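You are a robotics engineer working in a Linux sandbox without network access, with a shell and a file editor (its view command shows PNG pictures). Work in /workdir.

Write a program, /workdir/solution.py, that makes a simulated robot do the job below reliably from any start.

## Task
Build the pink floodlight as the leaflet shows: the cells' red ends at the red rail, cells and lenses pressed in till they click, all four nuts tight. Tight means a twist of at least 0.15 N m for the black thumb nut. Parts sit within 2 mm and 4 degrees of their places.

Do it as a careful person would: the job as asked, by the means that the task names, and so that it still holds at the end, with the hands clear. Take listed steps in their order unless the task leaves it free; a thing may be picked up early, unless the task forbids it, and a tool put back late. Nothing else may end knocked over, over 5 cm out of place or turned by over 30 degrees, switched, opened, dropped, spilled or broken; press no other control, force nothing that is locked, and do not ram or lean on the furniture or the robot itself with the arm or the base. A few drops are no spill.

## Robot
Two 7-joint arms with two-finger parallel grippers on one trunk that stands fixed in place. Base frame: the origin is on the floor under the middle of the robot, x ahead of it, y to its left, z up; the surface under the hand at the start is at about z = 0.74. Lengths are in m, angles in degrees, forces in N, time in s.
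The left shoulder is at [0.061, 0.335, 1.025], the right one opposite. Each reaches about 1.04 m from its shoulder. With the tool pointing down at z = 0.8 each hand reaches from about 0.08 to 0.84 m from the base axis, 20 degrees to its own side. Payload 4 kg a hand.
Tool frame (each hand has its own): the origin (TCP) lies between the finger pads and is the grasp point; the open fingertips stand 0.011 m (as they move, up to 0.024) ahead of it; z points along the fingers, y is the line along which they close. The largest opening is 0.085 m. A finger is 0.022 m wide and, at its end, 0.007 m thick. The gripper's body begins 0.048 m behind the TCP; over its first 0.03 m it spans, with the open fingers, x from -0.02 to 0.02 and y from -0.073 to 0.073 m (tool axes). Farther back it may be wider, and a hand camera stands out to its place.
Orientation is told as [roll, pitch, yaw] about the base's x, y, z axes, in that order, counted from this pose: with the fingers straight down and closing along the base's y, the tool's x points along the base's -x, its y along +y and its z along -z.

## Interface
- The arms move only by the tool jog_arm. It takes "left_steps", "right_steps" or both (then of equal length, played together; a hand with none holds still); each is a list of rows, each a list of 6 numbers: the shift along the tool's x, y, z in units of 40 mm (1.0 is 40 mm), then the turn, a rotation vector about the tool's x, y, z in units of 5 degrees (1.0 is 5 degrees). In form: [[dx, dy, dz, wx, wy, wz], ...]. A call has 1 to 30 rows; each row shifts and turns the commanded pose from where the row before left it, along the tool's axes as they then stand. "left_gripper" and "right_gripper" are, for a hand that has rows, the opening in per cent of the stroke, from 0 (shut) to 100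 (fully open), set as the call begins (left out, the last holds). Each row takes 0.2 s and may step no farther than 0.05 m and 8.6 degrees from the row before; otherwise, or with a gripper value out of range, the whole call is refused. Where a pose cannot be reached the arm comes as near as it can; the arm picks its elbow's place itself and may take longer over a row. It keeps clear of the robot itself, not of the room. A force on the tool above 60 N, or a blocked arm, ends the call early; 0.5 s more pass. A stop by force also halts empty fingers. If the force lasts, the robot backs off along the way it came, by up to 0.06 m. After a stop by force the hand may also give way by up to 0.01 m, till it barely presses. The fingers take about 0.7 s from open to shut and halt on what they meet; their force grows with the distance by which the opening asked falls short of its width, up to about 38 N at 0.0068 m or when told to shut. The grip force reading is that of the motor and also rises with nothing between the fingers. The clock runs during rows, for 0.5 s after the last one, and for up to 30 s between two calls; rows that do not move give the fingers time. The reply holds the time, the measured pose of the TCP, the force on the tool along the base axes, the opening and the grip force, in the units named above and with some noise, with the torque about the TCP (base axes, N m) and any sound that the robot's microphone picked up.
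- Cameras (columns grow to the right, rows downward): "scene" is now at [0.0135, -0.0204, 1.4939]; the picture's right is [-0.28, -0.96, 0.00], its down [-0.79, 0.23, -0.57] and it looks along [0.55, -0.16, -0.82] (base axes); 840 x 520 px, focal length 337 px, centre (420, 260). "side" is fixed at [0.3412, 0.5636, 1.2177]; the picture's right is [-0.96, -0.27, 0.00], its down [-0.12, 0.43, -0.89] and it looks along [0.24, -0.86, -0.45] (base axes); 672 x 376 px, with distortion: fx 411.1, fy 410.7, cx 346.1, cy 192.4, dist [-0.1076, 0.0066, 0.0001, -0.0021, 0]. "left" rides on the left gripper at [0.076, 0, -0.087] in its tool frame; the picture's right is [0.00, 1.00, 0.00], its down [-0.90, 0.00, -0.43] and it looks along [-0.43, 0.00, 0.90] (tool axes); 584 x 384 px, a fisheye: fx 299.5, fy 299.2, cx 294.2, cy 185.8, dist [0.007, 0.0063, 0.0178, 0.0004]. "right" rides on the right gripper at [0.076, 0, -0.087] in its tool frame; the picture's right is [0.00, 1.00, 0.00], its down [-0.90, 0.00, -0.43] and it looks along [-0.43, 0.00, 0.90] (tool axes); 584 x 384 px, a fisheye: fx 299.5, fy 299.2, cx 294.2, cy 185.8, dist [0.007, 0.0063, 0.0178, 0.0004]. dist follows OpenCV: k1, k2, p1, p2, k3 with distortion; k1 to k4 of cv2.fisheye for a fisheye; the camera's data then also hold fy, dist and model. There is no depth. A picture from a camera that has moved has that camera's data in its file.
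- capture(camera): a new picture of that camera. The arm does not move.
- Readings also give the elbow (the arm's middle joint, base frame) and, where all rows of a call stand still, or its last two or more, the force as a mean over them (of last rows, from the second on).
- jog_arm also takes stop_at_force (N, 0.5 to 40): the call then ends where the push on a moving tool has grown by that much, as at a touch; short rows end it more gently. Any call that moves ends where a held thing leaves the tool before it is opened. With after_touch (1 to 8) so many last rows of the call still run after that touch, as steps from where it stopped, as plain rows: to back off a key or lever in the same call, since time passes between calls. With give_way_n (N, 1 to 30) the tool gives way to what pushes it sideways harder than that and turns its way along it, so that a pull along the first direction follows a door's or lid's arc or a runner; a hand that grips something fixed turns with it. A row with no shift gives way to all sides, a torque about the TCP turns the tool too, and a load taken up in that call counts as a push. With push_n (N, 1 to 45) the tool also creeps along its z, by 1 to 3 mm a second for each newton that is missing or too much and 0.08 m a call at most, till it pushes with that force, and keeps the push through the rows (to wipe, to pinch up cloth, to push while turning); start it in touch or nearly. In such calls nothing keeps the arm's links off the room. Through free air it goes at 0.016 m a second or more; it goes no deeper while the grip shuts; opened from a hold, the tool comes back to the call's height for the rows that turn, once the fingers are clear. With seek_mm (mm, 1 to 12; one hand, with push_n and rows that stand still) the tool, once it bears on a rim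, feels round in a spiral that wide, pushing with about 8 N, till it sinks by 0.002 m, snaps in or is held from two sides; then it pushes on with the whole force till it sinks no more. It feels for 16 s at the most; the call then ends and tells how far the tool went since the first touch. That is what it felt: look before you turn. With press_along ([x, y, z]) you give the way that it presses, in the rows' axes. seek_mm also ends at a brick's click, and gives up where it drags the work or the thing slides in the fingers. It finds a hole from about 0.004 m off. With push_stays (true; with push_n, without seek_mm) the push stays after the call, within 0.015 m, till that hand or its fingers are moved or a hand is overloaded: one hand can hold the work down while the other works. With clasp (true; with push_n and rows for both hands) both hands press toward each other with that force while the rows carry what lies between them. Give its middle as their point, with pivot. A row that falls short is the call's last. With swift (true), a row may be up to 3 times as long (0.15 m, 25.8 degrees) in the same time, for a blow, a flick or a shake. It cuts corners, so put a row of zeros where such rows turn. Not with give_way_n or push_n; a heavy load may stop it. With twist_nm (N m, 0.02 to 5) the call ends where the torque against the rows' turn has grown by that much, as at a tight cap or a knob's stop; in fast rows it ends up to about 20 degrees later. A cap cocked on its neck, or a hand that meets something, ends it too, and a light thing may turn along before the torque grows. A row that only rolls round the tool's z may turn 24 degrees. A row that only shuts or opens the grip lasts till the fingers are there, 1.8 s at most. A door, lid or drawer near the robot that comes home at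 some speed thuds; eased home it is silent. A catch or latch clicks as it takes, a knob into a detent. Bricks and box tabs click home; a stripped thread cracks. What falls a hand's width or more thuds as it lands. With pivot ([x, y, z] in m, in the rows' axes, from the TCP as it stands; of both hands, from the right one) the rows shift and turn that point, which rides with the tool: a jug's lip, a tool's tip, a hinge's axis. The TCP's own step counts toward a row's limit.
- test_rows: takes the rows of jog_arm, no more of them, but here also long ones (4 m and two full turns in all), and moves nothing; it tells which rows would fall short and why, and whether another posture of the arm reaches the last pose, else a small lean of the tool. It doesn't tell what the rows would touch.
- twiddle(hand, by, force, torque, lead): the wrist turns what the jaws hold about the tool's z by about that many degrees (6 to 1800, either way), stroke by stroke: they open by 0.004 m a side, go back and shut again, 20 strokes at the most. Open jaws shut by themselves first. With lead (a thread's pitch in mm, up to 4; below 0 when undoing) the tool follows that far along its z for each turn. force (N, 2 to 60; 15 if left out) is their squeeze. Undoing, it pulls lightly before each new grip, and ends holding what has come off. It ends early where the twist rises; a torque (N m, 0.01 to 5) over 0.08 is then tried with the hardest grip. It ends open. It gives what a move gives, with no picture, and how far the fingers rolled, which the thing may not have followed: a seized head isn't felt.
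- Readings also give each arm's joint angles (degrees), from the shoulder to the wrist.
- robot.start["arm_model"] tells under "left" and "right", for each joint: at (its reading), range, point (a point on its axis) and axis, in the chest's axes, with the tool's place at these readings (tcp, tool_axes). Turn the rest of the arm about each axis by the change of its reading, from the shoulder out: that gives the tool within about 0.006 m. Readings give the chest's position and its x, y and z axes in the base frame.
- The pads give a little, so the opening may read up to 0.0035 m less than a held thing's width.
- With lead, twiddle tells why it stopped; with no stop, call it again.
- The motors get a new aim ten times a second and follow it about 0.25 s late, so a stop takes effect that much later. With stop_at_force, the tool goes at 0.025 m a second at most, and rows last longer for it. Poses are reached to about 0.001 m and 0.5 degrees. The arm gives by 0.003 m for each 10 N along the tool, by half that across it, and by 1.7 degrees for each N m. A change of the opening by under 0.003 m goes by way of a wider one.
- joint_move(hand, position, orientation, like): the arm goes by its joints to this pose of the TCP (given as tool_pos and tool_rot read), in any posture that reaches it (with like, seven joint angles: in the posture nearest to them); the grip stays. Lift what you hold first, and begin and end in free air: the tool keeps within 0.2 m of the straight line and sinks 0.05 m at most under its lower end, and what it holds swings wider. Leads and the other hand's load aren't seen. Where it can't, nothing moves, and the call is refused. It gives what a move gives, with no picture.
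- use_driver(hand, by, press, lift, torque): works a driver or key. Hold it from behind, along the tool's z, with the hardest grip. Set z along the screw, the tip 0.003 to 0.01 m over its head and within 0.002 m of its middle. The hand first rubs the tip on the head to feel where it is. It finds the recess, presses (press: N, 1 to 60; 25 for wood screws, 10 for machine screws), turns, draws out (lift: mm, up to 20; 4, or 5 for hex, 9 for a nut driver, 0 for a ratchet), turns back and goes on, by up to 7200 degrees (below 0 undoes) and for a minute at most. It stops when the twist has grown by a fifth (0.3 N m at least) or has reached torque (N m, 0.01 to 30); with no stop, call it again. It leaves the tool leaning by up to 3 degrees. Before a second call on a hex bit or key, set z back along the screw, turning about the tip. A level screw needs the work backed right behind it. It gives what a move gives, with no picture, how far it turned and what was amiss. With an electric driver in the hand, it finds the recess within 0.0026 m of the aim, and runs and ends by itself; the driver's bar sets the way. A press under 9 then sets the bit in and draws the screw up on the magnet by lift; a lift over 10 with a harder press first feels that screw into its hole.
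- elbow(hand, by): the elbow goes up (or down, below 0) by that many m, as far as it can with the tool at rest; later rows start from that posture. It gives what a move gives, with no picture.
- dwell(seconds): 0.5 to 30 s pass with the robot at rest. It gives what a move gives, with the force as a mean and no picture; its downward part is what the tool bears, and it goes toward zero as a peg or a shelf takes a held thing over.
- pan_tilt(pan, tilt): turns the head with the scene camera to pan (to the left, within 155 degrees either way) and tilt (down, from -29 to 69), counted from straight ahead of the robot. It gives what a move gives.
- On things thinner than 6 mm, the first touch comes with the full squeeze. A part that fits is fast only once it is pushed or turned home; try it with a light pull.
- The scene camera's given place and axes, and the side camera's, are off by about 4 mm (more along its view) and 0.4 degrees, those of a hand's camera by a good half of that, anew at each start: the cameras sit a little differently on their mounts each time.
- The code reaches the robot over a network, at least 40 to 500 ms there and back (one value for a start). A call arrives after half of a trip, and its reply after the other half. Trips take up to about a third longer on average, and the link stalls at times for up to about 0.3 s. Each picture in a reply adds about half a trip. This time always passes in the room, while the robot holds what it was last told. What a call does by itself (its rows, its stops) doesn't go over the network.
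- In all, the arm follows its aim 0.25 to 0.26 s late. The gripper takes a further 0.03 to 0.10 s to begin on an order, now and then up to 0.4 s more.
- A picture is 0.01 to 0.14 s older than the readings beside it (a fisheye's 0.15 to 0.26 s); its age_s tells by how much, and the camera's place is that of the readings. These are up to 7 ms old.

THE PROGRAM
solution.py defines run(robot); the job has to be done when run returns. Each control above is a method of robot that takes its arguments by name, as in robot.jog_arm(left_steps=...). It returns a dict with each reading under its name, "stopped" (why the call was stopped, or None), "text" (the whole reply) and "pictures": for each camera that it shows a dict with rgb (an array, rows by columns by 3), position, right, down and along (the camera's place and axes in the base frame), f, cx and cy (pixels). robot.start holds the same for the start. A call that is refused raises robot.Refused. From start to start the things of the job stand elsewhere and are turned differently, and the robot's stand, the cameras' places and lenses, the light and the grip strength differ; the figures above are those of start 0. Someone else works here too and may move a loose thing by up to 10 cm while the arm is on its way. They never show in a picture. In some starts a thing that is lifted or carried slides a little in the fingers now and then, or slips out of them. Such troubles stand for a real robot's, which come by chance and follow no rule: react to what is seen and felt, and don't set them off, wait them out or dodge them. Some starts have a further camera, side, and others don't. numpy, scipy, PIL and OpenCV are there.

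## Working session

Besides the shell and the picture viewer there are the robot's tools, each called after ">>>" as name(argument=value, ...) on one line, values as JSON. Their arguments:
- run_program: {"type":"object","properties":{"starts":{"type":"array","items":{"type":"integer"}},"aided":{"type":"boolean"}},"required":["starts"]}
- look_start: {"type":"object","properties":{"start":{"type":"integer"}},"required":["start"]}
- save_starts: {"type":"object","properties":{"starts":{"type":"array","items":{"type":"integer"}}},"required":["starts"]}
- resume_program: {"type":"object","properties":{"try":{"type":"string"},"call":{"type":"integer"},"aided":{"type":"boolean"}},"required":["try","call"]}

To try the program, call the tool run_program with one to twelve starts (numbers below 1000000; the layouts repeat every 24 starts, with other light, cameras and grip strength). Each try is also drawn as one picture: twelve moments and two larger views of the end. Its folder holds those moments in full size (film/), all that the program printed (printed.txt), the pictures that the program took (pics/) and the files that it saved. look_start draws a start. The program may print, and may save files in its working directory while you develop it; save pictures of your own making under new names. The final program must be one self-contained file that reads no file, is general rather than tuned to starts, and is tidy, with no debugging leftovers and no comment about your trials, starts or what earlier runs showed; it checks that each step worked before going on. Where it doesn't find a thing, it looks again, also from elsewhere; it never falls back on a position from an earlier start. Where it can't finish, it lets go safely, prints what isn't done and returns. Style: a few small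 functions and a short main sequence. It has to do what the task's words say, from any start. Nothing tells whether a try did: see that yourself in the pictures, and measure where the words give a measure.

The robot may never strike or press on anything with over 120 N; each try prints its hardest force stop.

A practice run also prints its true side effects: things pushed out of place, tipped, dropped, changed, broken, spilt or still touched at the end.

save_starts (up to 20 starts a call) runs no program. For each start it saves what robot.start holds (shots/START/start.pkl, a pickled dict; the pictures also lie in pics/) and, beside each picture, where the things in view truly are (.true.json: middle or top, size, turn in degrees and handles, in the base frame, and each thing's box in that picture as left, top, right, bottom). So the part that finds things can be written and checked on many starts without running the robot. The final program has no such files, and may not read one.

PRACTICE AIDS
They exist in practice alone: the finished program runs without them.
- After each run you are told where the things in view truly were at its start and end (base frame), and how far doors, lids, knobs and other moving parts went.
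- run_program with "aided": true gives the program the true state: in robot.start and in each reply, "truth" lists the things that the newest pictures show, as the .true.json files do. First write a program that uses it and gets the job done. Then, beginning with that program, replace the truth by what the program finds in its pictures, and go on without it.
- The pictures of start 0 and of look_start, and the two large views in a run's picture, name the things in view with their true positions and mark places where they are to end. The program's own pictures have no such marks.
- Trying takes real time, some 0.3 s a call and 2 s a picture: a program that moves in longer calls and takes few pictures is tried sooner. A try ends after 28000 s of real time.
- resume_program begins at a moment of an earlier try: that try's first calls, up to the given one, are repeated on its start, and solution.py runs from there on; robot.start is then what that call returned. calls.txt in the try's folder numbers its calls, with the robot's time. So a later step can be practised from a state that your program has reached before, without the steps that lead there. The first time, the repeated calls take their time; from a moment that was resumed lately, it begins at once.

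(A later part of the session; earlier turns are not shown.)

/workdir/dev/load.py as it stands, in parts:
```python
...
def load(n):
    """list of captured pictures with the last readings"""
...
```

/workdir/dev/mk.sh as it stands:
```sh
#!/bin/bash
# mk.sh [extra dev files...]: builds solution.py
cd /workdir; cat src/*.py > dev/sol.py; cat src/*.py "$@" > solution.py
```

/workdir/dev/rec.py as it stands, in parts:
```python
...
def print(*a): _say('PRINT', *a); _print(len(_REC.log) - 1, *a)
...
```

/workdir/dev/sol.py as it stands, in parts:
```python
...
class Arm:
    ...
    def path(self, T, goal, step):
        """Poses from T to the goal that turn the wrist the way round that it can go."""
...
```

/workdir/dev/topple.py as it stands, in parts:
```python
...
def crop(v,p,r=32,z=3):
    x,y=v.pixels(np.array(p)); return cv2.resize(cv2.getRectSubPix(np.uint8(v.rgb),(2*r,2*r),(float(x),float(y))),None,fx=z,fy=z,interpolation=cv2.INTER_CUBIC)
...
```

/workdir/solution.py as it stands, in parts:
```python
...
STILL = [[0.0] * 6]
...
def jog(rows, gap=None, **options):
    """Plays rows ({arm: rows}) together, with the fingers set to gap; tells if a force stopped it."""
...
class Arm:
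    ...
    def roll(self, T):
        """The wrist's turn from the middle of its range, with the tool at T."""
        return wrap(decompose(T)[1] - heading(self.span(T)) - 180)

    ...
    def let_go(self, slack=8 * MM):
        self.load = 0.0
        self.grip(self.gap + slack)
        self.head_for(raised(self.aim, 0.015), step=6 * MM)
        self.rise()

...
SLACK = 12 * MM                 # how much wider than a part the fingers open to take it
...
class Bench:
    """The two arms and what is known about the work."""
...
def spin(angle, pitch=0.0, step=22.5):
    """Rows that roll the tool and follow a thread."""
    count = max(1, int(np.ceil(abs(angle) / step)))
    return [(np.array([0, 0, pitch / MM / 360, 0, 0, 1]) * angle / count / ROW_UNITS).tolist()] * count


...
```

>>> run_program(starts=[100,101,102,103,104,105,106,107,108,109,110,111])

```text
start 100: the program ran to its end; ended at 1110 s after 593 calls; force stops 0; side effects: none; picture: runs/044_start100/film.png
truly, at the start (base frame, m): floodlight case middle [0.754, 0.019, 0.775], turned -90.0 degrees; lamp board middle [0.616, -0.322, 0.748], turned 116.0 degrees; pink filter middle [0.794, -0.206, 0.746], turned -90.0 degrees; front frame middle [0.781, 0.237, 0.751], turned -84.0 degrees; lithium cell middle [0.562, 0.338, 0.749], turned -126.0 degrees; lithium cell middle [0.543, 0.244, 0.749], turned -176.0 degrees; lithium cell middle [0.656, 0.272, 0.759], turned -70.0 degrees; lamp lens middle [0.521, 0.187, 0.749], turned 126.0 degrees; lamp lens middle [0.56, 0.154, 0.749], turned 144.0 degrees; lamp lens middle [0.586, -0.13, 0.749], turned -58.0 degrees; lamp lens middle [0.632, 0.184, 0.749], turned -90.0 degrees; lamp lens middle [0.667, 0.137, 0.749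], turned -151.0 degrees; lamp lens middle [0.628, -0.014, 0.749], turned -66.0 degrees; black thumb nut middle [0.554, -0.053, 0.748], turned -33.0 degrees; black thumb nut middle [0.665, -0.107, 0.748], turned 145.0 degrees; black thumb nut middle [0.578, 0.083, 0.748], turned -52.0 degrees
truly, at the end (base frame, m): floodlight case middle [0.761, 0.019, 0.775], turned -90.0 degrees; lamp board middle [0.761, 0.019, 0.776], turned 90.0 degrees; pink filter middle [0.761, 0.018, 0.796], turned -90.0 degrees; front frame middle [0.76, 0.018, 0.807], turned -90.0 degrees; lithium cell middle [0.761, 0.057, 0.757], turned 90.0 degrees; lithium cell middle [0.761, -0.019, 0.757], turned -90.0 degrees; lithium cell middle [0.761, 0.018, 0.757], turned -90.0 degrees; lamp lens middle [0.737, 0.019, 0.779], turned 124.0 degrees; lamp lens middle [0.737, 0.059, 0.779], turned 159.0 degrees; lamp lens middle [0.737, -0.021, 0.779], turned -73.0 degrees; lamp lens middle [0.785, -0.022, 0.779], turned -133.0 degrees; lamp lens middle [0.785, 0.058, 0.779], turned -129.0 degrees; lamp lens middle [0.785, 0.018, 0.779], turned -34.0 degrees; black thumb nut middle [0.719, -0.067, 0.809], turned -44.0 degrees; black thumb nut middle [0.803, 0.104, 0.809], turned 101.0 degrees; black thumb nut middle [0.803, -0.068, 0.809], turned -120.0 degrees
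a part slipped out of the left hand; trying again
a part slipped out of the left hand; trying again
The floodlight is built.

start 101: the program ran to its end; ended at 1358 s after 656 calls; force stops 0; side effects: none; picture: runs/044_start101/film.png
truly, at the start (base frame, m): floodlight case middle [0.754, -0.123, 0.775], turned -90.0 degrees; lamp board middle [0.649, -0.348, 0.748], turned -90.0 degrees; pink filter middle [0.794, -0.348, 0.746], turned -90.0 degrees; front frame middle [0.794, 0.102, 0.751], turned -90.0 degrees; lithium cell middle [0.568, 0.185, 0.749], turned -1.0 degrees; lithium cell middle [0.648, 0.14, 0.759], turned 84.0 degrees; lithium cell middle [0.565, 0.092, 0.749], turned -29.0 degrees; lamp lens middle [0.53, 0.01, 0.749], turned 65.0 degrees; lamp lens middle [0.521, -0.086, 0.749], turned 10.0 degrees; lamp lens middle [0.57, -0.035, 0.749], turned -97.0 degrees; lamp lens middle [0.666, -0.005, 0.749], turned -68.0 degrees; lamp lens middle [0.622, -0.058, 0.749], turned -90.0 degrees; lamp lens middle [0.648, -0.13, 0.749], turned -62.0 degrees; black thumb nut middle [0.553, -0.17, 0.748], turned -97.0 degrees; black thumb nut middle [0.527, -0.229, 0.748], turned -99.0 degrees; black thumb nut middle [0.622, -0.171, 0.748], turned -90.0 degrees
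truly, at the end (base frame, m): floodlight case middle [0.759, -0.123, 0.775], turned -90.0 degrees; lamp board middle [0.759, -0.123, 0.776], turned -90.0 degrees; pink filter middle [0.759, -0.123, 0.796], turned -89.0 degrees; front frame middle [0.758, -0.122, 0.807], turned -90.0 degrees; lithium cell middle [0.759, -0.161, 0.757], turned -90.0 degrees; lithium cell middle [0.758, -0.085, 0.757], turned -90.0 degrees; lithium cell middle [0.759, -0.123, 0.757], turned 90.0 degrees; lamp lens middle [0.735, -0.084, 0.779], turned 51.0 degrees; lamp lens middle [0.735, -0.164, 0.779], turned 13.0 degrees; lamp lens middle [0.783, -0.123, 0.779], turned -124.0 degrees; lamp lens middle [0.735, -0.124, 0.779], turned -69.0 degrees; lamp lens middle [0.783, -0.163, 0.779], turned -118.0 degrees; lamp lens middle [0.783, -0.083, 0.779], turned -78.0 degrees; black thumb nut middle [0.717, -0.209, 0.809], turned -106.0 degrees; black thumb nut middle [0.716, -0.037, 0.809], turned -91.0 degrees; black thumb nut middle [0.801, -0.209, 0.809], turned -114.0 degrees
the nut has shifted in the fingers; trying again
The floodlight is built.

start 102: the program ran to its end; ended at 1166 s after 590 calls; force stops 0; side effects: none; picture: runs/044_start102/film.png
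truly, at the start (base frame, m): floodlight case middle [0.719, -0.087, 0.775], turned -90.0 degrees; lamp board middle [0.579, -0.349, 0.748], turned -93.0 degrees; pink filter middle [0.761, -0.322, 0.746], turned -87.0 degrees; front frame middle [0.764, 0.182, 0.751], turned -103.0 degrees; lithium cell middle [0.53, 0.233, 0.749], turned 158.0 degrees; lithium cell middle [0.619, 0.163, 0.759], turned 90.0 degrees; lithium cell middle [0.619, 0.121, 0.759], turned -90.0 degrees; lamp lens middle [0.473, 0.081, 0.749], turned -50.0 degrees; lamp lens middle [0.556, 0.043, 0.749], turned -106.0 degrees; lamp lens middle [0.533, -0.054, 0.749], turned -68.0 degrees; lamp lens middle [0.658, 0.06, 0.749], turned -128.0 degrees; lamp lens middle [0.552, -0.125, 0.749], turned -82.0 degrees; lamp lens middle [0.598, -0.059, 0.749], turned -99.0 degrees; black thumb nut middle [0.516, -0.189, 0.748], turned 19.0 degrees; black thumb nut middle [0.481, -0.141, 0.748], turned -159.0 degrees; black thumb nut middle [0.642, -0.188, 0.748], turned -66.0 degrees
truly, at the end (base frame, m): floodlight case middle [0.718, -0.088, 0.775], turned -90.0 degrees; lamp board middle [0.718, -0.087, 0.776], turned -89.0 degrees; pink filter middle [0.718, -0.088, 0.796], turned 90.0 degrees; front frame middle [0.717, -0.087, 0.807], turned -90.0 degrees; lithium cell middle [0.718, -0.126, 0.757], turned -90.0 degrees; lithium cell middle [0.718, -0.05, 0.757], turned -90.0 degrees; lithium cell middle [0.718, -0.088, 0.757], turned -90.0 degrees; lamp lens middle [0.695, -0.128, 0.779], turned -105.0 degrees; lamp lens middle [0.742, -0.047, 0.779], turned -135.0 degrees; lamp lens middle [0.742, -0.087, 0.779], turned -99.0 degrees; lamp lens middle [0.743, -0.127, 0.779],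 turned 159.0 degrees; lamp lens middle [0.694, -0.048, 0.779], turned -99.0 degrees; lamp lens middle [0.694, -0.088, 0.779], turned -127.0 degrees; black thumb nut middle [0.675, -0.002, 0.809], turned 19.0 degrees; black thumb nut middle [0.759, -0.001, 0.809], turned -143.0 degrees; black thumb nut middle [0.677, -0.174, 0.809], turned -88.0 degrees
The floodlight is built.

start 103: the program ran to its end; ended at 1054 s after 574 calls; force stops 0; side effects: none; picture: runs/044_start103/film.png
truly, at the start (base frame, m): floodlight case middle [0.683, -0.052, 0.775], turned -90.0 degrees; lamp board middle [0.546, -0.37, 0.748], turned 24.0 degrees; pink filter middle [0.723, -0.277, 0.746], turned -90.0 degrees; front frame middle [0.727, 0.168, 0.751], turned -85.0 degrees; lithium cell middle [0.566, 0.283, 0.755], turned -159.0 degrees; lithium cell middle [0.483, 0.233, 0.749], turned 43.0 degrees; lithium cell middle [0.579, 0.16, 0.759], turned -83.0 degrees; lamp lens middle [0.5, 0.081, 0.749], turned -158.0 degrees; lamp lens middle [0.448, 0.054, 0.749], turned -45.0 degrees; lamp lens middle [0.47, 0.014, 0.749], turned 10.0 degrees; lamp lens middle [0.586, 0.043, 0.749], turned 110.0 degrees; lamp lens middle [0.526, -0.009, 0.749], turned -92.0 degrees; lamp lens middle [0.606, -0.089, 0.749], turned -99.0 degrees; black thumb nut middle [0.488, -0.046, 0.748], turned -45.0 degrees; black thumb nut middle [0.471, -0.186, 0.748], turned 134.0 degrees; black thumb nut middle [0.608, -0.195, 0.748], turned -94.0 degrees
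truly, at the end (base frame, m): floodlight case middle [0.687, -0.049, 0.775], turned -91.0 degrees; lamp board middle [0.687, -0.049, 0.776], turned 89.0 degrees; pink filter middle [0.687, -0.048, 0.796], turned -91.0 degrees; front frame middle [0.686, -0.049, 0.807], turned -91.0 degrees; lithium cell middle [0.687, -0.011, 0.757], turned -91.0 degrees; lithium cell middle [0.686, -0.087, 0.757], turned -91.0 degrees; lithium cell middle [0.687, -0.049, 0.757], turned -91.0 degrees; lamp lens middle [0.71, -0.089, 0.779], turned -176.0 degrees; lamp lens middle [0.712, -0.009, 0.779], turned -45.0 degrees; lamp lens middle [0.664, -0.008, 0.779], turned -67.0 degrees; lamp lens middle [0.663, -0.048, 0.779], turned 96.0 degrees; lamp lens middle [0.711, -0.049, 0.779], turned -132.0 degrees; lamp lens middle [0.662, -0.088, 0.779], turned -86.0 degrees; black thumb nut middle [0.728, -0.135, 0.809], turned -66.0 degrees; black thumb nut middle [0.646, 0.038, 0.809], turned 149.0 degrees; black thumb nut middle [0.644, -0.134, 0.809], turned -105.0 degrees
The floodlight is built.

start 104: the program ran to its end; ended at 1008 s after 587 calls; force stops 0; side effects: none; picture: runs/044_start104/film.png
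truly, at the start (base frame, m): floodlight case middle [0.683, -0.123, 0.775], turned -90.0 degrees; lamp board middle [0.569, -0.343, 0.748], turned -111.0 degrees; pink filter middle [0.732, -0.358, 0.746], turned -105.0 degrees; front frame middle [0.722, 0.13, 0.751], turned -92.0 degrees; lithium cell middle [0.511, 0.243, 0.749], turned 133.0 degrees; lithium cell middle [0.593, 0.13, 0.759], turned 89.0 degrees; lithium cell middle [0.505, 0.05, 0.749], turned 34.0 degrees; lamp lens middle [0.488, -0.011, 0.749], turned 39.0 degrees; lamp lens middle [0.446, -0.037, 0.749], turned -180.0 degrees; lamp lens middle [0.452, -0.099, 0.749], turned -92.0 degrees; lamp lens middle [0.508, -0.086, 0.749], turned -85.0 degrees; lamp lens middle [0.551, -0.025, 0.749], turned -125.0 degrees; lamp lens middle [0.583, -0.101, 0.749], turned -64.0 degrees; black thumb nut middle [0.474, -0.174, 0.748], turned -83.0 degrees; black thumb nut middle [0.501, -0.25, 0.748], turned -117.0 degrees; black thumb nut middle [0.537, -0.181, 0.748], turned -105.0 degrees
truly, at the end (base frame, m): floodlight case middle [0.688, -0.122, 0.775], turned -89.0 degrees; lamp board middle [0.688, -0.122, 0.776], turned -89.0 degrees; pink filter middle [0.688, -0.121, 0.796], turned -89.0 degrees; front frame middle [0.687, -0.121, 0.807], turned -89.0 degrees; lithium cell middle [0.688, -0.084, 0.757], turned -89.0 degrees; lithium cell middle [0.688, -0.122, 0.757], turned -89.0 degrees; lithium cell middle [0.689, -0.16, 0.757], turned -90.0 degrees; lamp lens middle [0.712, -0.121, 0.779], turned -3.0 degrees; lamp lens middle [0.663, -0.082, 0.779], turned 143.0 degrees; lamp lens middle [0.713, -0.161, 0.779], turned -89.0 degrees; lamp lens middle [0.665, -0.162, 0.779],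 turned -113.0 degrees; lamp lens middle [0.664, -0.122, 0.779], turned -153.0 degrees; lamp lens middle [0.711, -0.081, 0.779], turned -78.0 degrees; black thumb nut middle [0.645, -0.036, 0.809], turned -82.0 degrees; black thumb nut middle [0.647, -0.208, 0.809], turned -118.0 degrees; black thumb nut middle [0.731, -0.207, 0.809], turned -111.0 degrees
The floodlight is built.

start 105: the program ran to its end; ended at 1099 s after 670 calls; force stops 0; side effects: none; picture: runs/044_start105/film.png
truly, at the start (base frame, m): floodlight case middle [0.683, -0.048, 0.775], turned -95.0 degrees; lamp board middle [0.567, -0.369, 0.748], turned 157.0 degrees; pink filter middle [0.723, -0.277, 0.746], turned -90.0 degrees; front frame middle [0.743, 0.216, 0.751], turned -93.0 degrees; lithium cell middle [0.472, 0.289, 0.749], turned -15.0 degrees; lithium cell middle [0.476, 0.101, 0.749], turned -91.0 degrees; lithium cell middle [0.589, 0.175, 0.759], turned -95.0 degrees; lamp lens middle [0.444, 0.044, 0.749], turned 173.0 degrees; lamp lens middle [0.502, 0.033, 0.749], turned -94.0 degrees; lamp lens middle [0.483, -0.05, 0.749], turned -156.0 degrees; lamp lens middle [0.628, 0.1, 0.749], turned -67.0 degrees; lamp lens middle [0.55, 0.055, 0.749], turned -92.0 degrees; lamp lens middle [0.568, -0.042, 0.749], turned -56.0 degrees; black thumb nut middle [0.472, -0.117, 0.748], turned -60.0 degrees; black thumb nut middle [0.494, -0.22, 0.748], turned -60.0 degrees; black thumb nut middle [0.554, -0.117, 0.748], turned -89.0 degrees
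truly, at the end (base frame, m): floodlight case middle [0.686, -0.047, 0.775], turned -94.0 degrees; lamp board middle [0.686, -0.048, 0.776], turned -94.0 degrees; pink filter middle [0.687, -0.048, 0.796], turned -94.0 degrees; front frame middle [0.686, -0.047, 0.807], turned -93.0 degrees; lithium cell middle [0.689, -0.009, 0.758], turned -94.0 degrees; lithium cell middle [0.684, -0.085, 0.757], turned -94.0 degrees; lithium cell middle [0.686, -0.047, 0.757], turned -94.0 degrees; lamp lens middle [0.66, -0.086, 0.779], turned 143.0 degrees; lamp lens middle [0.708, -0.089, 0.779], turned -144.0 degrees; lamp lens middle [0.662, -0.046, 0.779], turned 173.0 degrees; lamp lens middle [0.71, -0.049, 0.779], turned -146.0 degrees; lamp lens middle [0.665, -0.006, 0.779], turned -114.0 degrees; lamp lens middle [0.713, -0.009, 0.779], turned -96.0 degrees; black thumb nut middle [0.639, -0.13, 0.809], turned -55.0 degrees; black thumb nut middle [0.65, 0.041, 0.809], turned -56.0 degrees; black thumb nut middle [0.723, -0.136, 0.809], turned -120.0 degrees
the board is no longer where it was; trying again
a part slipped out of the right hand; trying again
the nut has shifted in the fingers; trying again
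The floodlight is built.

start 106: the program ran to its end; ended at 1207 s after 616 calls; force stops 0; side effects: none; picture: runs/044_start106/film.png
truly, at the start (base frame, m): floodlight case middle [0.719, -0.158, 0.775], turned -90.0 degrees; lamp board middle [0.588, -0.477, 0.748], turned -101.0 degrees; pink filter middle [0.759, -0.383, 0.746], turned -90.0 degrees; front frame middle [0.749, 0.079, 0.751], turned -72.0 degrees; lithium cell middle [0.621, 0.242, 0.749], turned -30.0 degrees; lithium cell middle [0.512, 0.052, 0.749], turned 77.0 degrees; lithium cell middle [0.625, 0.054, 0.759], turned -84.0 degrees; lamp lens middle [0.561, -0.061, 0.749], turned -135.0 degrees; lamp lens middle [0.519, -0.091, 0.749], turned -75.0 degrees; lamp lens middle [0.498, -0.161, 0.749], turned -85.0 degrees; lamp lens middle [0.58, -0.011, 0.749], turned 154.0 degrees; lamp lens middle [0.618, -0.063, 0.749], turned -160.0 degrees; lamp lens middle [0.595, -0.11, 0.749], turned -83.0 degrees; black thumb nut middle [0.517, -0.209, 0.748], turned 105.0 degrees; black thumb nut middle [0.549, -0.335, 0.748], turned -6.0 degrees; black thumb nut middle [0.6, -0.243, 0.748], turned -114.0 degrees
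truly, at the end (base frame, m): floodlight case middle [0.723, -0.16, 0.775], turned -89.0 degrees; lamp board middle [0.723, -0.161, 0.776], turned 91.0 degrees; pink filter middle [0.722, -0.16, 0.796], turned 91.0 degrees; front frame middle [0.722, -0.16, 0.807], turned -89.0 degrees; lithium cell middle [0.723, -0.16, 0.757], turned -89.0 degrees; lithium cell middle [0.724, -0.198, 0.757], turned -90.0 degrees; lithium cell middle [0.723, -0.122, 0.757], turned -89.0 degrees; lamp lens middle [0.747, -0.121, 0.779], turned -159.0 degrees; lamp lens middle [0.699, -0.161, 0.779], turned -101.0 degrees; lamp lens middle [0.7, -0.201, 0.779], turned -80.0 degrees; lamp lens middle [0.699, -0.121, 0.779], turned 128.0 degrees; lamp lens middle [0.747, -0.161, 0.779], turned -169.0 degrees; lamp lens middle [0.748, -0.201, 0.779], turned -145.0 degrees; black thumb nut middle [0.764, -0.074, 0.809], turned 151.0 degrees; black thumb nut middle [0.68, -0.075, 0.809], turned 1.0 degrees; black thumb nut middle [0.766, -0.246, 0.809], turned -126.0 degrees
the nut has shifted in the fingers; trying again
the nut is no longer where it was; trying again
The floodlight is built.

start 107: the program ran to its end; ended at 1062 s after 622 calls; force stops 0; side effects: none; picture: runs/044_start107/film.png
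truly, at the start (base frame, m): floodlight case middle [0.683, 0.019, 0.775], turned -90.0 degrees; lamp board middle [0.547, -0.298, 0.748], turned 42.0 degrees; pink filter middle [0.723, -0.206, 0.746], turned -90.0 degrees; front frame middle [0.723, 0.244, 0.751], turned -90.0 degrees; lithium cell middle [0.614, 0.375, 0.749], turned 26.0 degrees; lithium cell middle [0.483, 0.304, 0.749], turned 117.0 degrees; lithium cell middle [0.499, 0.216, 0.749], turned -162.0 degrees; lamp lens middle [0.492, 0.143, 0.749], turned -117.0 degrees; lamp lens middle [0.467, 0.075, 0.749], turned 88.0 degrees; lamp lens middle [0.46, -0.01, 0.749], turned -96.0 degrees; lamp lens middle [0.603, 0.15, 0.749], turned -73.0 degrees; lamp lens middle [0.549, 0.126, 0.749], turned 50.0 degrees; lamp lens middle [0.595, -0.059, 0.749], turned -72.0 degrees; black thumb nut middle [0.519, -0.154, 0.748], turned -41.0 degrees; black thumb nut middle [0.454, -0.073, 0.748], turned 176.0 degrees; black thumb nut middle [0.517, -0.043, 0.748], turned -101.0 degrees
truly, at the end (base frame, m): floodlight case middle [0.683, 0.019, 0.775], turned -91.0 degrees; lamp board middle [0.683, 0.019, 0.776], turned 89.0 degrees; pink filter middle [0.683, 0.019, 0.796], turned -91.0 degrees; front frame middle [0.682, 0.019, 0.807], turned -91.0 degrees; lithium cell middle [0.683, 0.019, 0.757], turned 89.0 degrees; lithium cell middle [0.683, -0.019, 0.757], turned -91.0 degrees; lithium cell middle [0.684, 0.057, 0.758], turned -91.0 degrees; lamp lens middle [0.659, 0.059, 0.779], turned -88.0 degrees; lamp lens middle [0.706, -0.022, 0.779], turned 42.0 degrees; lamp lens middle [0.659, 0.019, 0.779], turned -81.0 degrees; lamp lens middle [0.707, 0.058, 0.779], turned -60.0 degrees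; lamp lens middle [0.707, 0.018, 0.779], turned 66.0 degrees; lamp lens middle [0.658, -0.021, 0.779], turned -88.0 degrees; black thumb nut middle [0.64, -0.066, 0.809], turned -38.0 degrees; black thumb nut middle [0.642, 0.106, 0.809], turned 145.0 degrees; black thumb nut middle [0.724, -0.067, 0.809], turned -101.0 degrees
the nut has shifted in the fingers; trying again
The floodlight is built.

start 108: the program ran to its end; ended at 1041 s after 567 calls; force stops 0; side effects: none; picture: runs/044_start108/film.png
truly, at the start (base frame, m): floodlight case middle [0.754, -0.193, 0.775], turned -90.0 degrees; lamp board middle [0.644, -0.431, 0.748], turned -75.0 degrees; pink filter middle [0.795, -0.419, 0.746], turned -95.0 degrees; front frame middle [0.794, 0.032, 0.751], turned -90.0 degrees; lithium cell middle [0.57, 0.163, 0.749], turned -52.0 degrees; lithium cell middle [0.553, -0.003, 0.749], turned 55.0 degrees; lithium cell middle [0.67, -0.045, 0.749], turned 56.0 degrees; lamp lens middle [0.504, -0.098, 0.749], turned -94.0 degrees; lamp lens middle [0.56, -0.083, 0.749], turned -162.0 degrees; lamp lens middle [0.564, -0.175, 0.749], turned -81.0 degrees; lamp lens middle [0.622, -0.059, 0.749], turned 117.0 degrees; lamp lens middle [0.59, -0.124, 0.749], turned -80.0 degrees; lamp lens middle [0.658, -0.104, 0.749], turned -95.0 degrees; black thumb nut middle [0.539, -0.214, 0.748], turned -111.0 degrees; black thumb nut middle [0.554, -0.319, 0.748], turned 21.0 degrees; black thumb nut middle [0.603, -0.256, 0.748], turned -101.0 degrees
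truly, at the end (base frame, m): floodlight case middle [0.757, -0.194, 0.775], turned -90.0 degrees; lamp board middle [0.757, -0.194, 0.776], turned 90.0 degrees; pink filter middle [0.757, -0.194, 0.796], turned -90.0 degrees; front frame middle [0.756, -0.193, 0.807], turned -90.0 degrees; lithium cell middle [0.757, -0.194, 0.757], turned -90.0 degrees; lithium cell middle [0.757, -0.156, 0.757], turned -91.0 degrees; lithium cell middle [0.756, -0.232, 0.757], turned -91.0 degrees; lamp lens middle [0.733, -0.234, 0.779], turned -89.0 degrees; lamp lens middle [0.733, -0.194, 0.779], turned 170.0 degrees; lamp lens middle [0.734, -0.154, 0.779], turned -85.0 degrees; lamp lens middle [0.782, -0.154, 0.779], turned 85.0 degrees; lamp lens middle [0.781, -0.234, 0.779], turned -108.0 degrees; lamp lens middle [0.781, -0.194, 0.779], turned -114.0 degrees; black thumb nut middle [0.714, -0.28, 0.809], turned -137.0 degrees; black thumb nut middle [0.715, -0.108, 0.81], turned 95.0 degrees; black thumb nut middle [0.798, -0.28, 0.809], turned -125.0 degrees
The floodlight is built.

start 109: the program ran to its end; ended at 996 s after 570 calls; force stops 0; side effects: none; picture: runs/044_start109/film.png
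truly, at the start (base frame, m): floodlight case middle [0.683, -0.052, 0.775], turned -90.0 degrees; lamp board middle [0.532, -0.33, 0.748], turned -42.0 degrees; pink filter middle [0.71, -0.291, 0.746], turned -89.0 degrees; front frame middle [0.723, 0.173, 0.751], turned -90.0 degrees; lithium cell middle [0.59, 0.245, 0.759], turned -87.0 degrees; lithium cell middle [0.522, 0.308, 0.749], turned -34.0 degrees; lithium cell middle [0.499, 0.145, 0.749], turned 23.0 degrees; lamp lens middle [0.498, 0.047, 0.749], turned 28.0 degrees; lamp lens middle [0.461, -0.008, 0.749], turned 95.0 degrees; lamp lens middle [0.483, -0.06, 0.749], turned -104.0 degrees; lamp lens middle [0.6, 0.062, 0.749], turned 125.0 degrees; lamp lens middle [0.549, 0.089, 0.749], turned -120.0 degrees; lamp lens middle [0.611, 0.005, 0.749], turned -59.0 degrees; black thumb nut middle [0.45, -0.106, 0.748], turned -132.0 degrees; black thumb nut middle [0.611, -0.192, 0.748], turned 162.0 degrees; black thumb nut middle [0.528, -0.111, 0.748], turned -88.0 degrees
truly, at the end (base frame, m): floodlight case middle [0.686, -0.051, 0.775], turned -89.0 degrees; lamp board middle [0.686, -0.051, 0.776], turned 91.0 degrees; pink filter middle [0.686, -0.051, 0.796], turned -89.0 degrees; front frame middle [0.685, -0.051, 0.807], turned -89.0 degrees; lithium cell middle [0.686, -0.051, 0.757], turned -89.0 degrees; lithium cell middle [0.685, -0.013, 0.757], turned -89.0 degrees; lithium cell middle [0.687, -0.089, 0.757], turned -89.0 degrees; lamp lens middle [0.661, -0.012, 0.779], turned -31.0 degrees; lamp lens middle [0.711, -0.091, 0.779], turned 92.0 degrees; lamp lens middle [0.662, -0.052, 0.779], turned -129.0 degrees; lamp lens middle [0.71, -0.051, 0.779], turned 128.0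 degrees; lamp lens middle [0.709, -0.011, 0.779], turned -162.0 degrees; lamp lens middle [0.663, -0.092, 0.779], turned -146.0 degrees; black thumb nut middle [0.642, 0.034, 0.809], turned -119.0 degrees; black thumb nut middle [0.646, -0.138, 0.809], turned 164.0 degrees; black thumb nut middle [0.73, -0.136, 0.809], turned -123.0 degrees
The floodlight is built.

start 110: the program ran to its end; ended at 1105 s after 546 calls; force stops 0; side effects: none; picture: runs/044_start110/film.png
truly, at the start (base frame, m): floodlight case middle [0.719, -0.016, 0.775], turned -90.0 degrees; lamp board middle [0.603, -0.261, 0.748], turned -92.0 degrees; pink filter middle [0.76, -0.243, 0.746], turned -91.0 degrees; front frame middle [0.744, 0.216, 0.751], turned -93.0 degrees; lithium cell middle [0.601, 0.333, 0.749], turned -37.0 degrees; lithium cell middle [0.521, 0.256, 0.749], turned 115.0 degrees; lithium cell middle [0.629, 0.171, 0.759], turned -91.0 degrees; lamp lens middle [0.525, 0.173, 0.749], turned 97.0 degrees; lamp lens middle [0.56, 0.056, 0.749], turned -56.0 degrees; lamp lens middle [0.504, 0.025, 0.749], turned -56.0 degrees; lamp lens middle [0.581, 0.098, 0.749], turned -93.0 degrees; lamp lens middle [0.62, 0.076, 0.749], turned 138.0 degrees; lamp lens middle [0.586, 0.002, 0.749], turned -68.0 degrees; black thumb nut middle [0.516, -0.054, 0.748], turned 32.0 degrees; black thumb nut middle [0.519, -0.135, 0.748], turned 27.0 degrees; black thumb nut middle [0.555, -0.088, 0.748], turned -85.0 degrees
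truly, at the end (base frame, m): floodlight case middle [0.721, -0.02, 0.775], turned -90.0 degrees; lamp board middle [0.721, -0.02, 0.776], turned -90.0 degrees; pink filter middle [0.721, -0.021, 0.796], turned -90.0 degrees; front frame middle [0.72, -0.02, 0.807], turned -90.0 degrees; lithium cell middle [0.721, 0.018, 0.757], turned -90.0 degrees; lithium cell middle [0.721, -0.058, 0.757], turned -89.0 degrees; lithium cell middle [0.721, -0.02, 0.757], turned -90.0 degrees; lamp lens middle [0.745, 0.02, 0.779], turned 80.0 degrees; lamp lens middle [0.745, -0.02, 0.779], turned -100.0 degrees; lamp lens middle [0.697, -0.02, 0.779], turned -145.0 degrees; lamp lens middle [0.697, 0.02, 0.779], turned -65.0 degrees; lamp lens middle [0.745, -0.06, 0.779], turned 122.0 degrees; lamp lens middle [0.697, -0.06, 0.779], turned -95.0 degrees; black thumb nut middle [0.679, -0.107, 0.809], turned 11.0 degrees; black thumb nut middle [0.678, 0.065, 0.809], turned 24.0 degrees; black thumb nut middle [0.762, 0.066, 0.809], turned -67.0 degrees
The floodlight is built.

start 111: the program ran to its end; ended at 1062 s after 546 calls; force stops 0; side effects: none; picture: runs/044_start111/film.png
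truly, at the start (base frame, m): floodlight case middle [0.683, -0.052, 0.775], turned -90.0 degrees; lamp board middle [0.553, -0.3, 0.748], turned 144.0 degrees; pink filter middle [0.742, -0.289, 0.746], turned -46.0 degrees; front frame middle [0.732, 0.214, 0.751], turned -99.0 degrees; lithium cell middle [0.529, 0.265, 0.749], turned 122.0 degrees; lithium cell middle [0.486, 0.169, 0.749], turned 104.0 degrees; lithium cell middle [0.593, 0.154, 0.759], turned -90.0 degrees; lamp lens middle [0.47, 0.086, 0.749], turned -39.0 degrees; lamp lens middle [0.483, 0.028, 0.749], turned -61.0 degrees; lamp lens middle [0.449, -0.028, 0.749], turned 90.0 degrees; lamp lens middle [0.51, -0.013, 0.749], turned -109.0 degrees; lamp lens middle [0.525, 0.064, 0.749], turned -64.0 degrees; lamp lens middle [0.562, -0.033, 0.749], turned -121.0 degrees; black thumb nut middle [0.479, -0.074, 0.748], turned -64.0 degrees; black thumb nut middle [0.455, -0.176, 0.748], turned -132.0 degrees; black thumb nut middle [0.584, -0.196, 0.748], turned -82.0 degrees
truly, at the end (base frame, m): floodlight case middle [0.684, -0.053, 0.775], turned -90.0 degrees; lamp board middle [0.685, -0.053, 0.776], turned -90.0 degrees; pink filter middle [0.684, -0.053, 0.796], turned 90.0 degrees; front frame middle [0.683, -0.053, 0.807], turned -90.0 degrees; lithium cell middle [0.685, -0.091, 0.757], turned -90.0 degrees; lithium cell middle [0.684, -0.014, 0.757], turned -90.0 degrees; lithium cell middle [0.684, -0.052, 0.757], turned -90.0 degrees; lamp lens middle [0.66, -0.013, 0.779], turned -84.0 degrees; lamp lens middle [0.661, -0.093, 0.779], turned -28.0 degrees; lamp lens middle [0.709, -0.093, 0.779], turned 91.0 degrees; lamp lens middle [0.661, -0.053, 0.779], turned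 -139.0 degrees; lamp lens middle [0.709, -0.053, 0.779], turned -109.0 degrees; lamp lens middle [0.708, -0.013, 0.779], turned -151.0 degrees; black thumb nut middle [0.727, -0.138, 0.809], turned -82.0 degrees; black thumb nut middle [0.643, -0.139, 0.809], turned -126.0 degrees; black thumb nut middle [0.726, 0.034, 0.809], turned -68.0 degrees
The floodlight is built.
```

```bash
cd /workdir; cp -r src src_044; cp solution.py dev/final_044.py; ls runs/044_start100 runs/044_start100/film; sed -n 1,5p runs/044_start100/calls.txt | cut -c1-250; grep -n -i -E "snap|click" runs/044_start100/calls.txt | head -12 | cut -c1-200; ls runs/044_start100/pics | wc -l
```

```text
runs/044_start100:
calls.txt
film
film.png
pics
printed.txt
solution.py

runs/044_start100/film:
00_0s.png
01_49s.png
02_98s.png
03_172s.png
04_263s.png
05_382s.png
06_500s.png
07_571s.png
08_649s.png
09_772s.png
10_918s.png
11_1110s.png
1 5.5 s jog_arm
2 6.9 s joint_move
3 12.4 s jog_arm
4 13.3 s joint_move
5 13.5 s capture
320
```

```bash
cd /workdir && python - <<'E'
import glob, json, os, cv2, numpy as np
from PIL import Image, ImageDraw
# for each try: the last hand picture that shows three cells in the open case, and the last hand picture of the finished lamp
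def blue(im):
    a=np.asarray(im.convert('RGB')).astype(int); return ((a[...,2]-a[...,0]>70)&(a[...,2]-a[...,1]>25))
A=[];B=[]
for s in range(100,112):
    fs=sorted(f for f in glob.glob(f'runs/044_start{s}/pics/*.png') if 'left' in f or 'right' in f)
    best=None
    for f in fs[:90]:
        im=Image.open(f); m=blue(im)[70:290,170:420].sum()
        j=json.load(open(f[:-4]+'.json'))
        a=np.asarray(im.convert('RGB')).astype(int)[70:290,170:420]
        dark=(a.max(-1)<70).mean()
        if dark>0.3 and (best is None or m>best[0]) and j['position'][2]>0.93: best=(m,f)
    for L,f in ((A,best[1]),(B,fs[-1])):
        im=Image.open(f).convert('RGB').crop((130,30,460,320)); ImageDraw.Draw(im).text((4,4),f'{s} {os.path.basename(f)}',fill='yellow'); L.append(im)
for L,n in ((A,'cells'),(B,'ends')):
    S=Image.new('RGB',(330*4,290*3))
    for i,im in enumerate(L): S.paste(im,(330*(i%4),290*(i//4)))
    S.save(f'v/044_{n}.png')
E
```

```text
(no output)
```

View /workdir/v/044_cells.png

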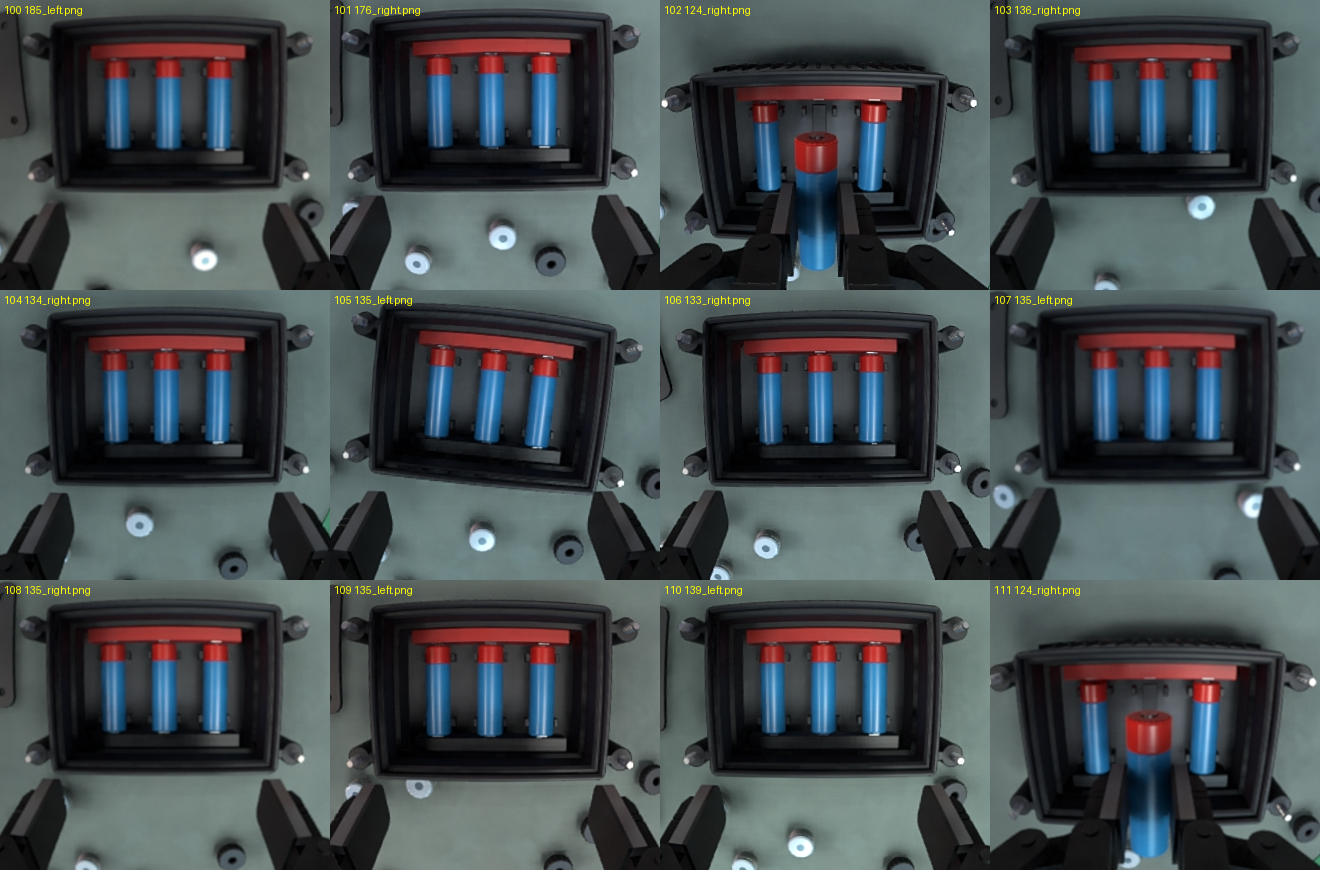

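View /workdir/v/044_ends.png

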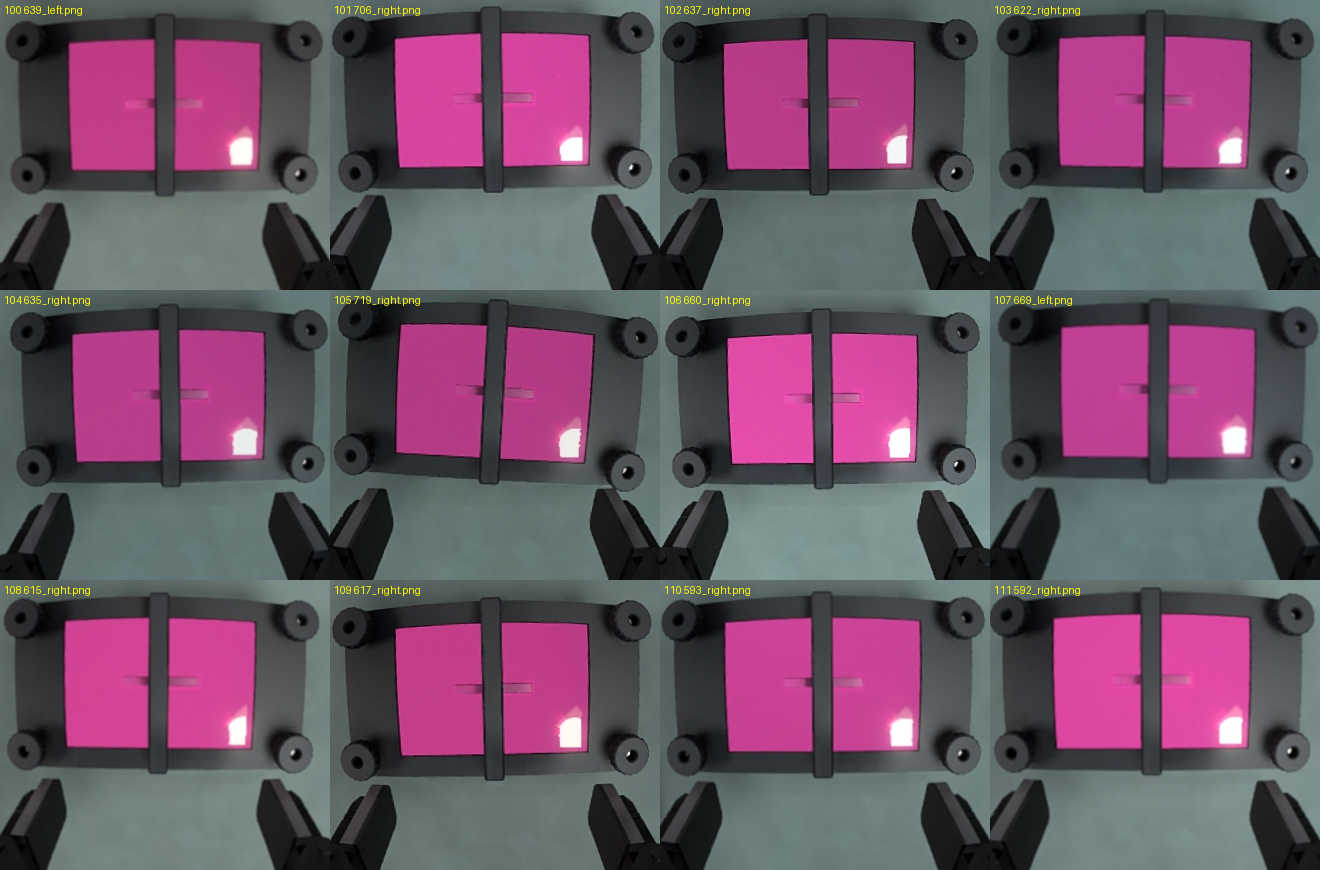

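```bash
cd /workdir && cat dev/x4.py; f=$(ls shots/0/*/*.true.json shots/0/*.true.json 2>/dev/null | head -1); python - <<E
import json
d=json.load(open('$f'))
L=d if isinstance(d,list) else list(d.values())[0]
print([t for t in L if 'nut' in str(t)][:1])
E
tail -60 runs/044_start108/calls.txt | tr '\n' ';'; cat dev/rec.py | head -70
```

```text
def run(robot):
    bench = _restore(robot, 'runs/034_start58', 508); left, right = bench.arms
    x, y = STUDS[1]
    studs = {left: (x, y), right: (-x, -y)}
    for arm, at in studs.items(): straddle(arm, stud(bench.case, at) - 0.006 * UP)
    def truth():
        t = robot.capture(camera='scene')['truth']; c = [o for o in t if o['name'] == 'floodlight case'][0]
        n = [o for o in t if 'nut' in o['name'] and norm(np.subtract(o['centre'], stud(bench.case, (x, y)))) < .02]
        return c['yaw'], n and n[0]['yaw']
    for arm, gaps in zip(studs, GAPS):
        jog({arm: spin(45)}, 0.034); jog({arm: spin(gaps)})
    jog({arm: STILL for arm in studs}, 0)
    arm = left; r0 = arm.roll(arm.tool); print(truth(), left.gap, right.gap)
    for group in ([3] * 4, [3] * 4, [3] * 4, [-4] * 6, [-4] * 6, [-6] * 6, [4] * 6, [4] * 6, [4] * 6):
        out = []
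        for a in group:
            rows = spin(a); r = robot.jog_arm(left_steps=rows); arm.follow({'left_steps': rows}, r)
            out.append('%.1f:%.2f%s' % (r0 - arm.roll(arm.tool), r['left_moment'][2], r.get('heard') or ''))
        print(*out, truth(), arm.gap)
    for arm in studs: arm.let_go(SLACK)
GAPS = [15.5, 26.0]
508 867.9 s jog_arm;509 868.0 s capture;510 869.4 s jog_arm;511 869.7 s capture;512 874.0 s jog_arm;513 877.0 s jog_arm;514 882.1 s jog_arm;515 885.1 s jog_arm;516 891.8 s jog_arm;517 898.4 s jog_arm;518 905.2 s jog_arm;519 911.6 s jog_arm;520 918.2 s jog_arm;521 924.5 s jog_arm;522 931.2 s jog_arm;523 937.5 s jog_arm;524 944.9 s jog_arm;525 952.0 s jog_arm;526 958.7 s jog_arm;527 965.0 s jog_arm;528 971.1 s jog_arm;529 972.1 s jog_arm;530 972.9 s jog_arm;531 973.8 s jog_arm;532 974.6 s jog_arm;533 975.4 s jog_arm;534 976.3 s jog_arm;535 977.1 s jog_arm;536 978.0 s jog_arm;537 978.8 s jog_arm;538 985.2 s jog_arm;539 989.3 s jog_arm;540 990.3 s jog_arm;541 991.2 s jog_arm;542 992.0 s jog_arm;543 993.9 s jog_arm;544 995.6 s jog_arm;545 996.8 s jog_arm;546 997.9 s jog_arm;547 999.5 s jog_arm;548 1000.7 s jog_arm;549 1005.1 s jog_arm;550 1007.7 s joint_move;551 1010.3 s jog_arm;552 1010.5 s capture;553 1014.7 s jog_arm;554 1015.9 s joint_move;555 1019.1 s jog_arm;556 1019.3 s capture;557 1020.9 s jog_arm;558 1023.5 s jog_arm;559 1024.6 s jog_arm;560 1031.0 s jog_arm;561 1032.0 s jog_arm;562 1033.7 s jog_arm;563 1034.9 s jog_arm;564 1036.7 s jog_arm;565 1036.8 s capture;566 1040.1 s jog_arm;567 1040.9 s joint_move;

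# ---- dev wrapper
import pickle as _pickle, time as _time, sys as _sys, traceback as _tb
_T = []
def _say(*a): _T.append('%3d ' % (len(_REC.log) - 1) + ' '.join(str(x) for x in a))
def _show(T): return '%.1f %.1f %.1f |' % tuple(T[:3, 3] * 1000) + ' %.1f %.1f %.1f' % tuple(Rotation.from_matrix(T[:3, :3]).as_euler('xyz', degrees=True))
_NAMES = {'case': 'floodlight case', 'board': 'lamp board', 'filter': 'pink filter', 'frame': 'front frame', 'cell': 'lithium cell', 'lens': 'lamp lens', 'nut': 'black thumb nut'}
def _true(part, T):
    l = [t for t in getattr(_REC, 'truth_', []) if t['name'] == _NAMES[part.name]]
    if not l: return ''
    t = min(l, key=lambda t: norm(T[:3, 3] - t['centre']))
    return 'TRUE %d %d %d y%d t%d' % (*np.round(np.array(t['centre'][:2] + t['foot_top_z'][:1]) * 1000), wrap(t['yaw'] + 90), t['tilt'])
class Recorder:
    truth_ = []
    def __init__(s, robot):
        s._r = robot; s.start = robot.start; s.Refused = robot.Refused; s.log = []; s.t0 = _time.time(); s.states = {}; s.bench = None
        s._add('start', {}, robot.start)
    def _add(s, name, kw, r):
        d = dict(r); d['pictures'] = {c: {k: v for k, v in p.items() if k != 'rgb'} for c, p in r.get('pictures', {}).items()}
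        d['real'] = _time.time() - s.t0
        s.log.append((name, dict(kw), d))
        if r.get('truth'): s.truth_ = r['truth']
        b = s.bench
        if b: s.states[len(s.log) - 1] = _pickle.dumps(dict(middle=b.middle, case=b.case, fitted=b.fitted, tight=b.tight, depths=b.depths, mounts=[a.mount for a in b.arms]))
        if name == 'jog_arm':
            extra = [l[:150] for l in r['text'].split('\n') if not l.startswith(('left_', 'right_', 'time', 'chest', 'head')) and 'joints allow' not in l and 'changed by' not in l and l.strip()]
            if extra or r['stopped'] or 'twist_nm' in kw or 'stop_at_force' in kw:
                for n in ('left', 'right'):
                    if n + '_steps' in kw: _say('    jog', n[0], 't', r['time'], {k: v for k, v in kw.items() if 'steps' not in k and 'gripper' not in k}, r[n + '_tool_pos'], r[n + '_tool_rot'], 'F', r[n + '_ft_force'], 'M', r[n + '_moment'][2], 'g', r[n + '_finger_gap'], 'STOP' if r['stopped'] else '', *extra)
    def __getattr__(s, name):
        def call(**kw):
            r = getattr(s._r, name)(**kw); s._add(name, kw, r); return r
        return call
def _after(owner, name, note):
    f = owner[name] if isinstance(owner, dict) else getattr(owner, name)
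    def g(*a, **k):
        r = f(*a, **k); who = _sys._getframe(1).f_code.co_name
        if who == 'measure': who = _sys._getframe(2).f_code.co_name
        try: note(r, who, *a, **k)
        except Exception as e: _say('HOOK', repr(e))
        return r
    owner.__setitem__(name, g) if isinstance(owner, dict) else setattr(owner, name, g)
_FITS = []
def _fit(r, who, views, part, guess, *a, **k):
    _FITS.append((len(_REC.log) - 1, who, tuple(part._replace(shapes=[tuple(s) for s in part.shapes])), guess, r))
    if who in ('recognise', '<listcomp>', '<genexpr>'): return
    _say('  fit', who, part.name, _show(r[0]), 'q %.2f' % r[1], 'd', ((r[0] - guess)[:3, 3] * 1000).round(1), _true(part, r[0]))
_after(globals(), 'fit', _fit)
_after(globals(), 'take', lambda r, who, bench, plan, part, *a: _say('TAKE', part.name, plan.arm.name, 'cost %.1f' % plan.cost, 'gap', plan.arm.gap, 'real %d' % (_time.time() - _REC.t0)))
_after(globals(), 'lower', lambda r, who, arm, part, tool, *a: _say('  lower', r, '%.1f' % ((arm.tool - tool)[2, 3] * 1000)))
_after(Arm, 'holds_fast', lambda r, who, arm: _say('  PULL', who, r, _REC.log[-2][2][arm.name + '_ft_force'], _REC.log[-2][2][arm.name + '_tool_pos'], 'rest', arm.force, _show(arm.tool)))
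def _tight(r, who, arm):
    n = arm.name; l = list(takewhile(lambda e: n + '_gripper' not in e[1], _REC.log[::-1]))[::-1]
    _say('TIGHTEN', n, r, 'grip', l and l[-1][2][n + '_grip_force'], 'gap', arm.gap, *['%d' % round(100 * e[2][n + '_moment'][2]) for e in l])
_after(globals(), 'tighten', _tight)
_after(Arm, 'calibrate', lambda r, who, arm, *a: _say('CAL', arm.name, _show(inv(MOUNT) @ arm.mount)))
_after(Bench, '__init__', lambda r, who, b, *a: setattr(_REC, 'bench', b))
_print = print
def print(*a): _say('PRINT', *a); _print(len(_REC.log) - 1, *a)
def _restore(robot, run_dir, call):
    b = Bench(robot); st = _pickle.loads(_pickle.load(open(f'/workdir/{run_dir}/states.pkl', 'rb'))[call])
    for a, m in zip(b.arms, st.pop('mounts')): a.mount = m
    st.pop('origins', 0)
    b.__dict__.update(st); return b
_run = run
def run(robot):
    global _REC
    _REC = Recorder(robot)
    try: _run(_REC)Traceback (most recent call last):
  File "<stdin>", line 4, in <module>
TypeError: 'float' object is not iterable
```

```bash
cd /workdir && cat > dev/x9.py <<'E'


def run(robot):
    left, right = arms = Bench(robot).arms
    def truth(arm):
        t = robot.capture(camera=arm.name)['truth'] + robot.capture(camera='scene')['truth']
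        c = [o for o in t if o['name'] == 'floodlight case'][0]
        n = [o for o in t if 'nut' in o['name'] and norm(np.subtract(o['centre'][:2], arm.tool[:2, 3])) < .02]
        return n and (round(n[0]['yaw'] - c['yaw'], 1), n[0]['centre'][2], n[0]['foot_top_z'], n[0]['tilt'])
    for arm in arms: print(arm.name, arm.tool[:3, 3], arm.gap, arm.moment, 'roll', arm.roll(arm.tool), truth(arm))
    jog({arm: STILL for arm in arms}, 0)
    arm = left; r0 = arm.roll(arm.tool)
    for _ in range(10):
        jog({arm: spin(1.5) + STILL * 3})
        print('%.1f: %.2f gap %.4f' % (r0 - arm.roll(arm.tool), arm.moment[2], arm.gap), truth(arm))
    for arm in arms: arm.let_go(SLACK)
E
dev/mk.sh dev/x9.py
```

```text
(no output)
```

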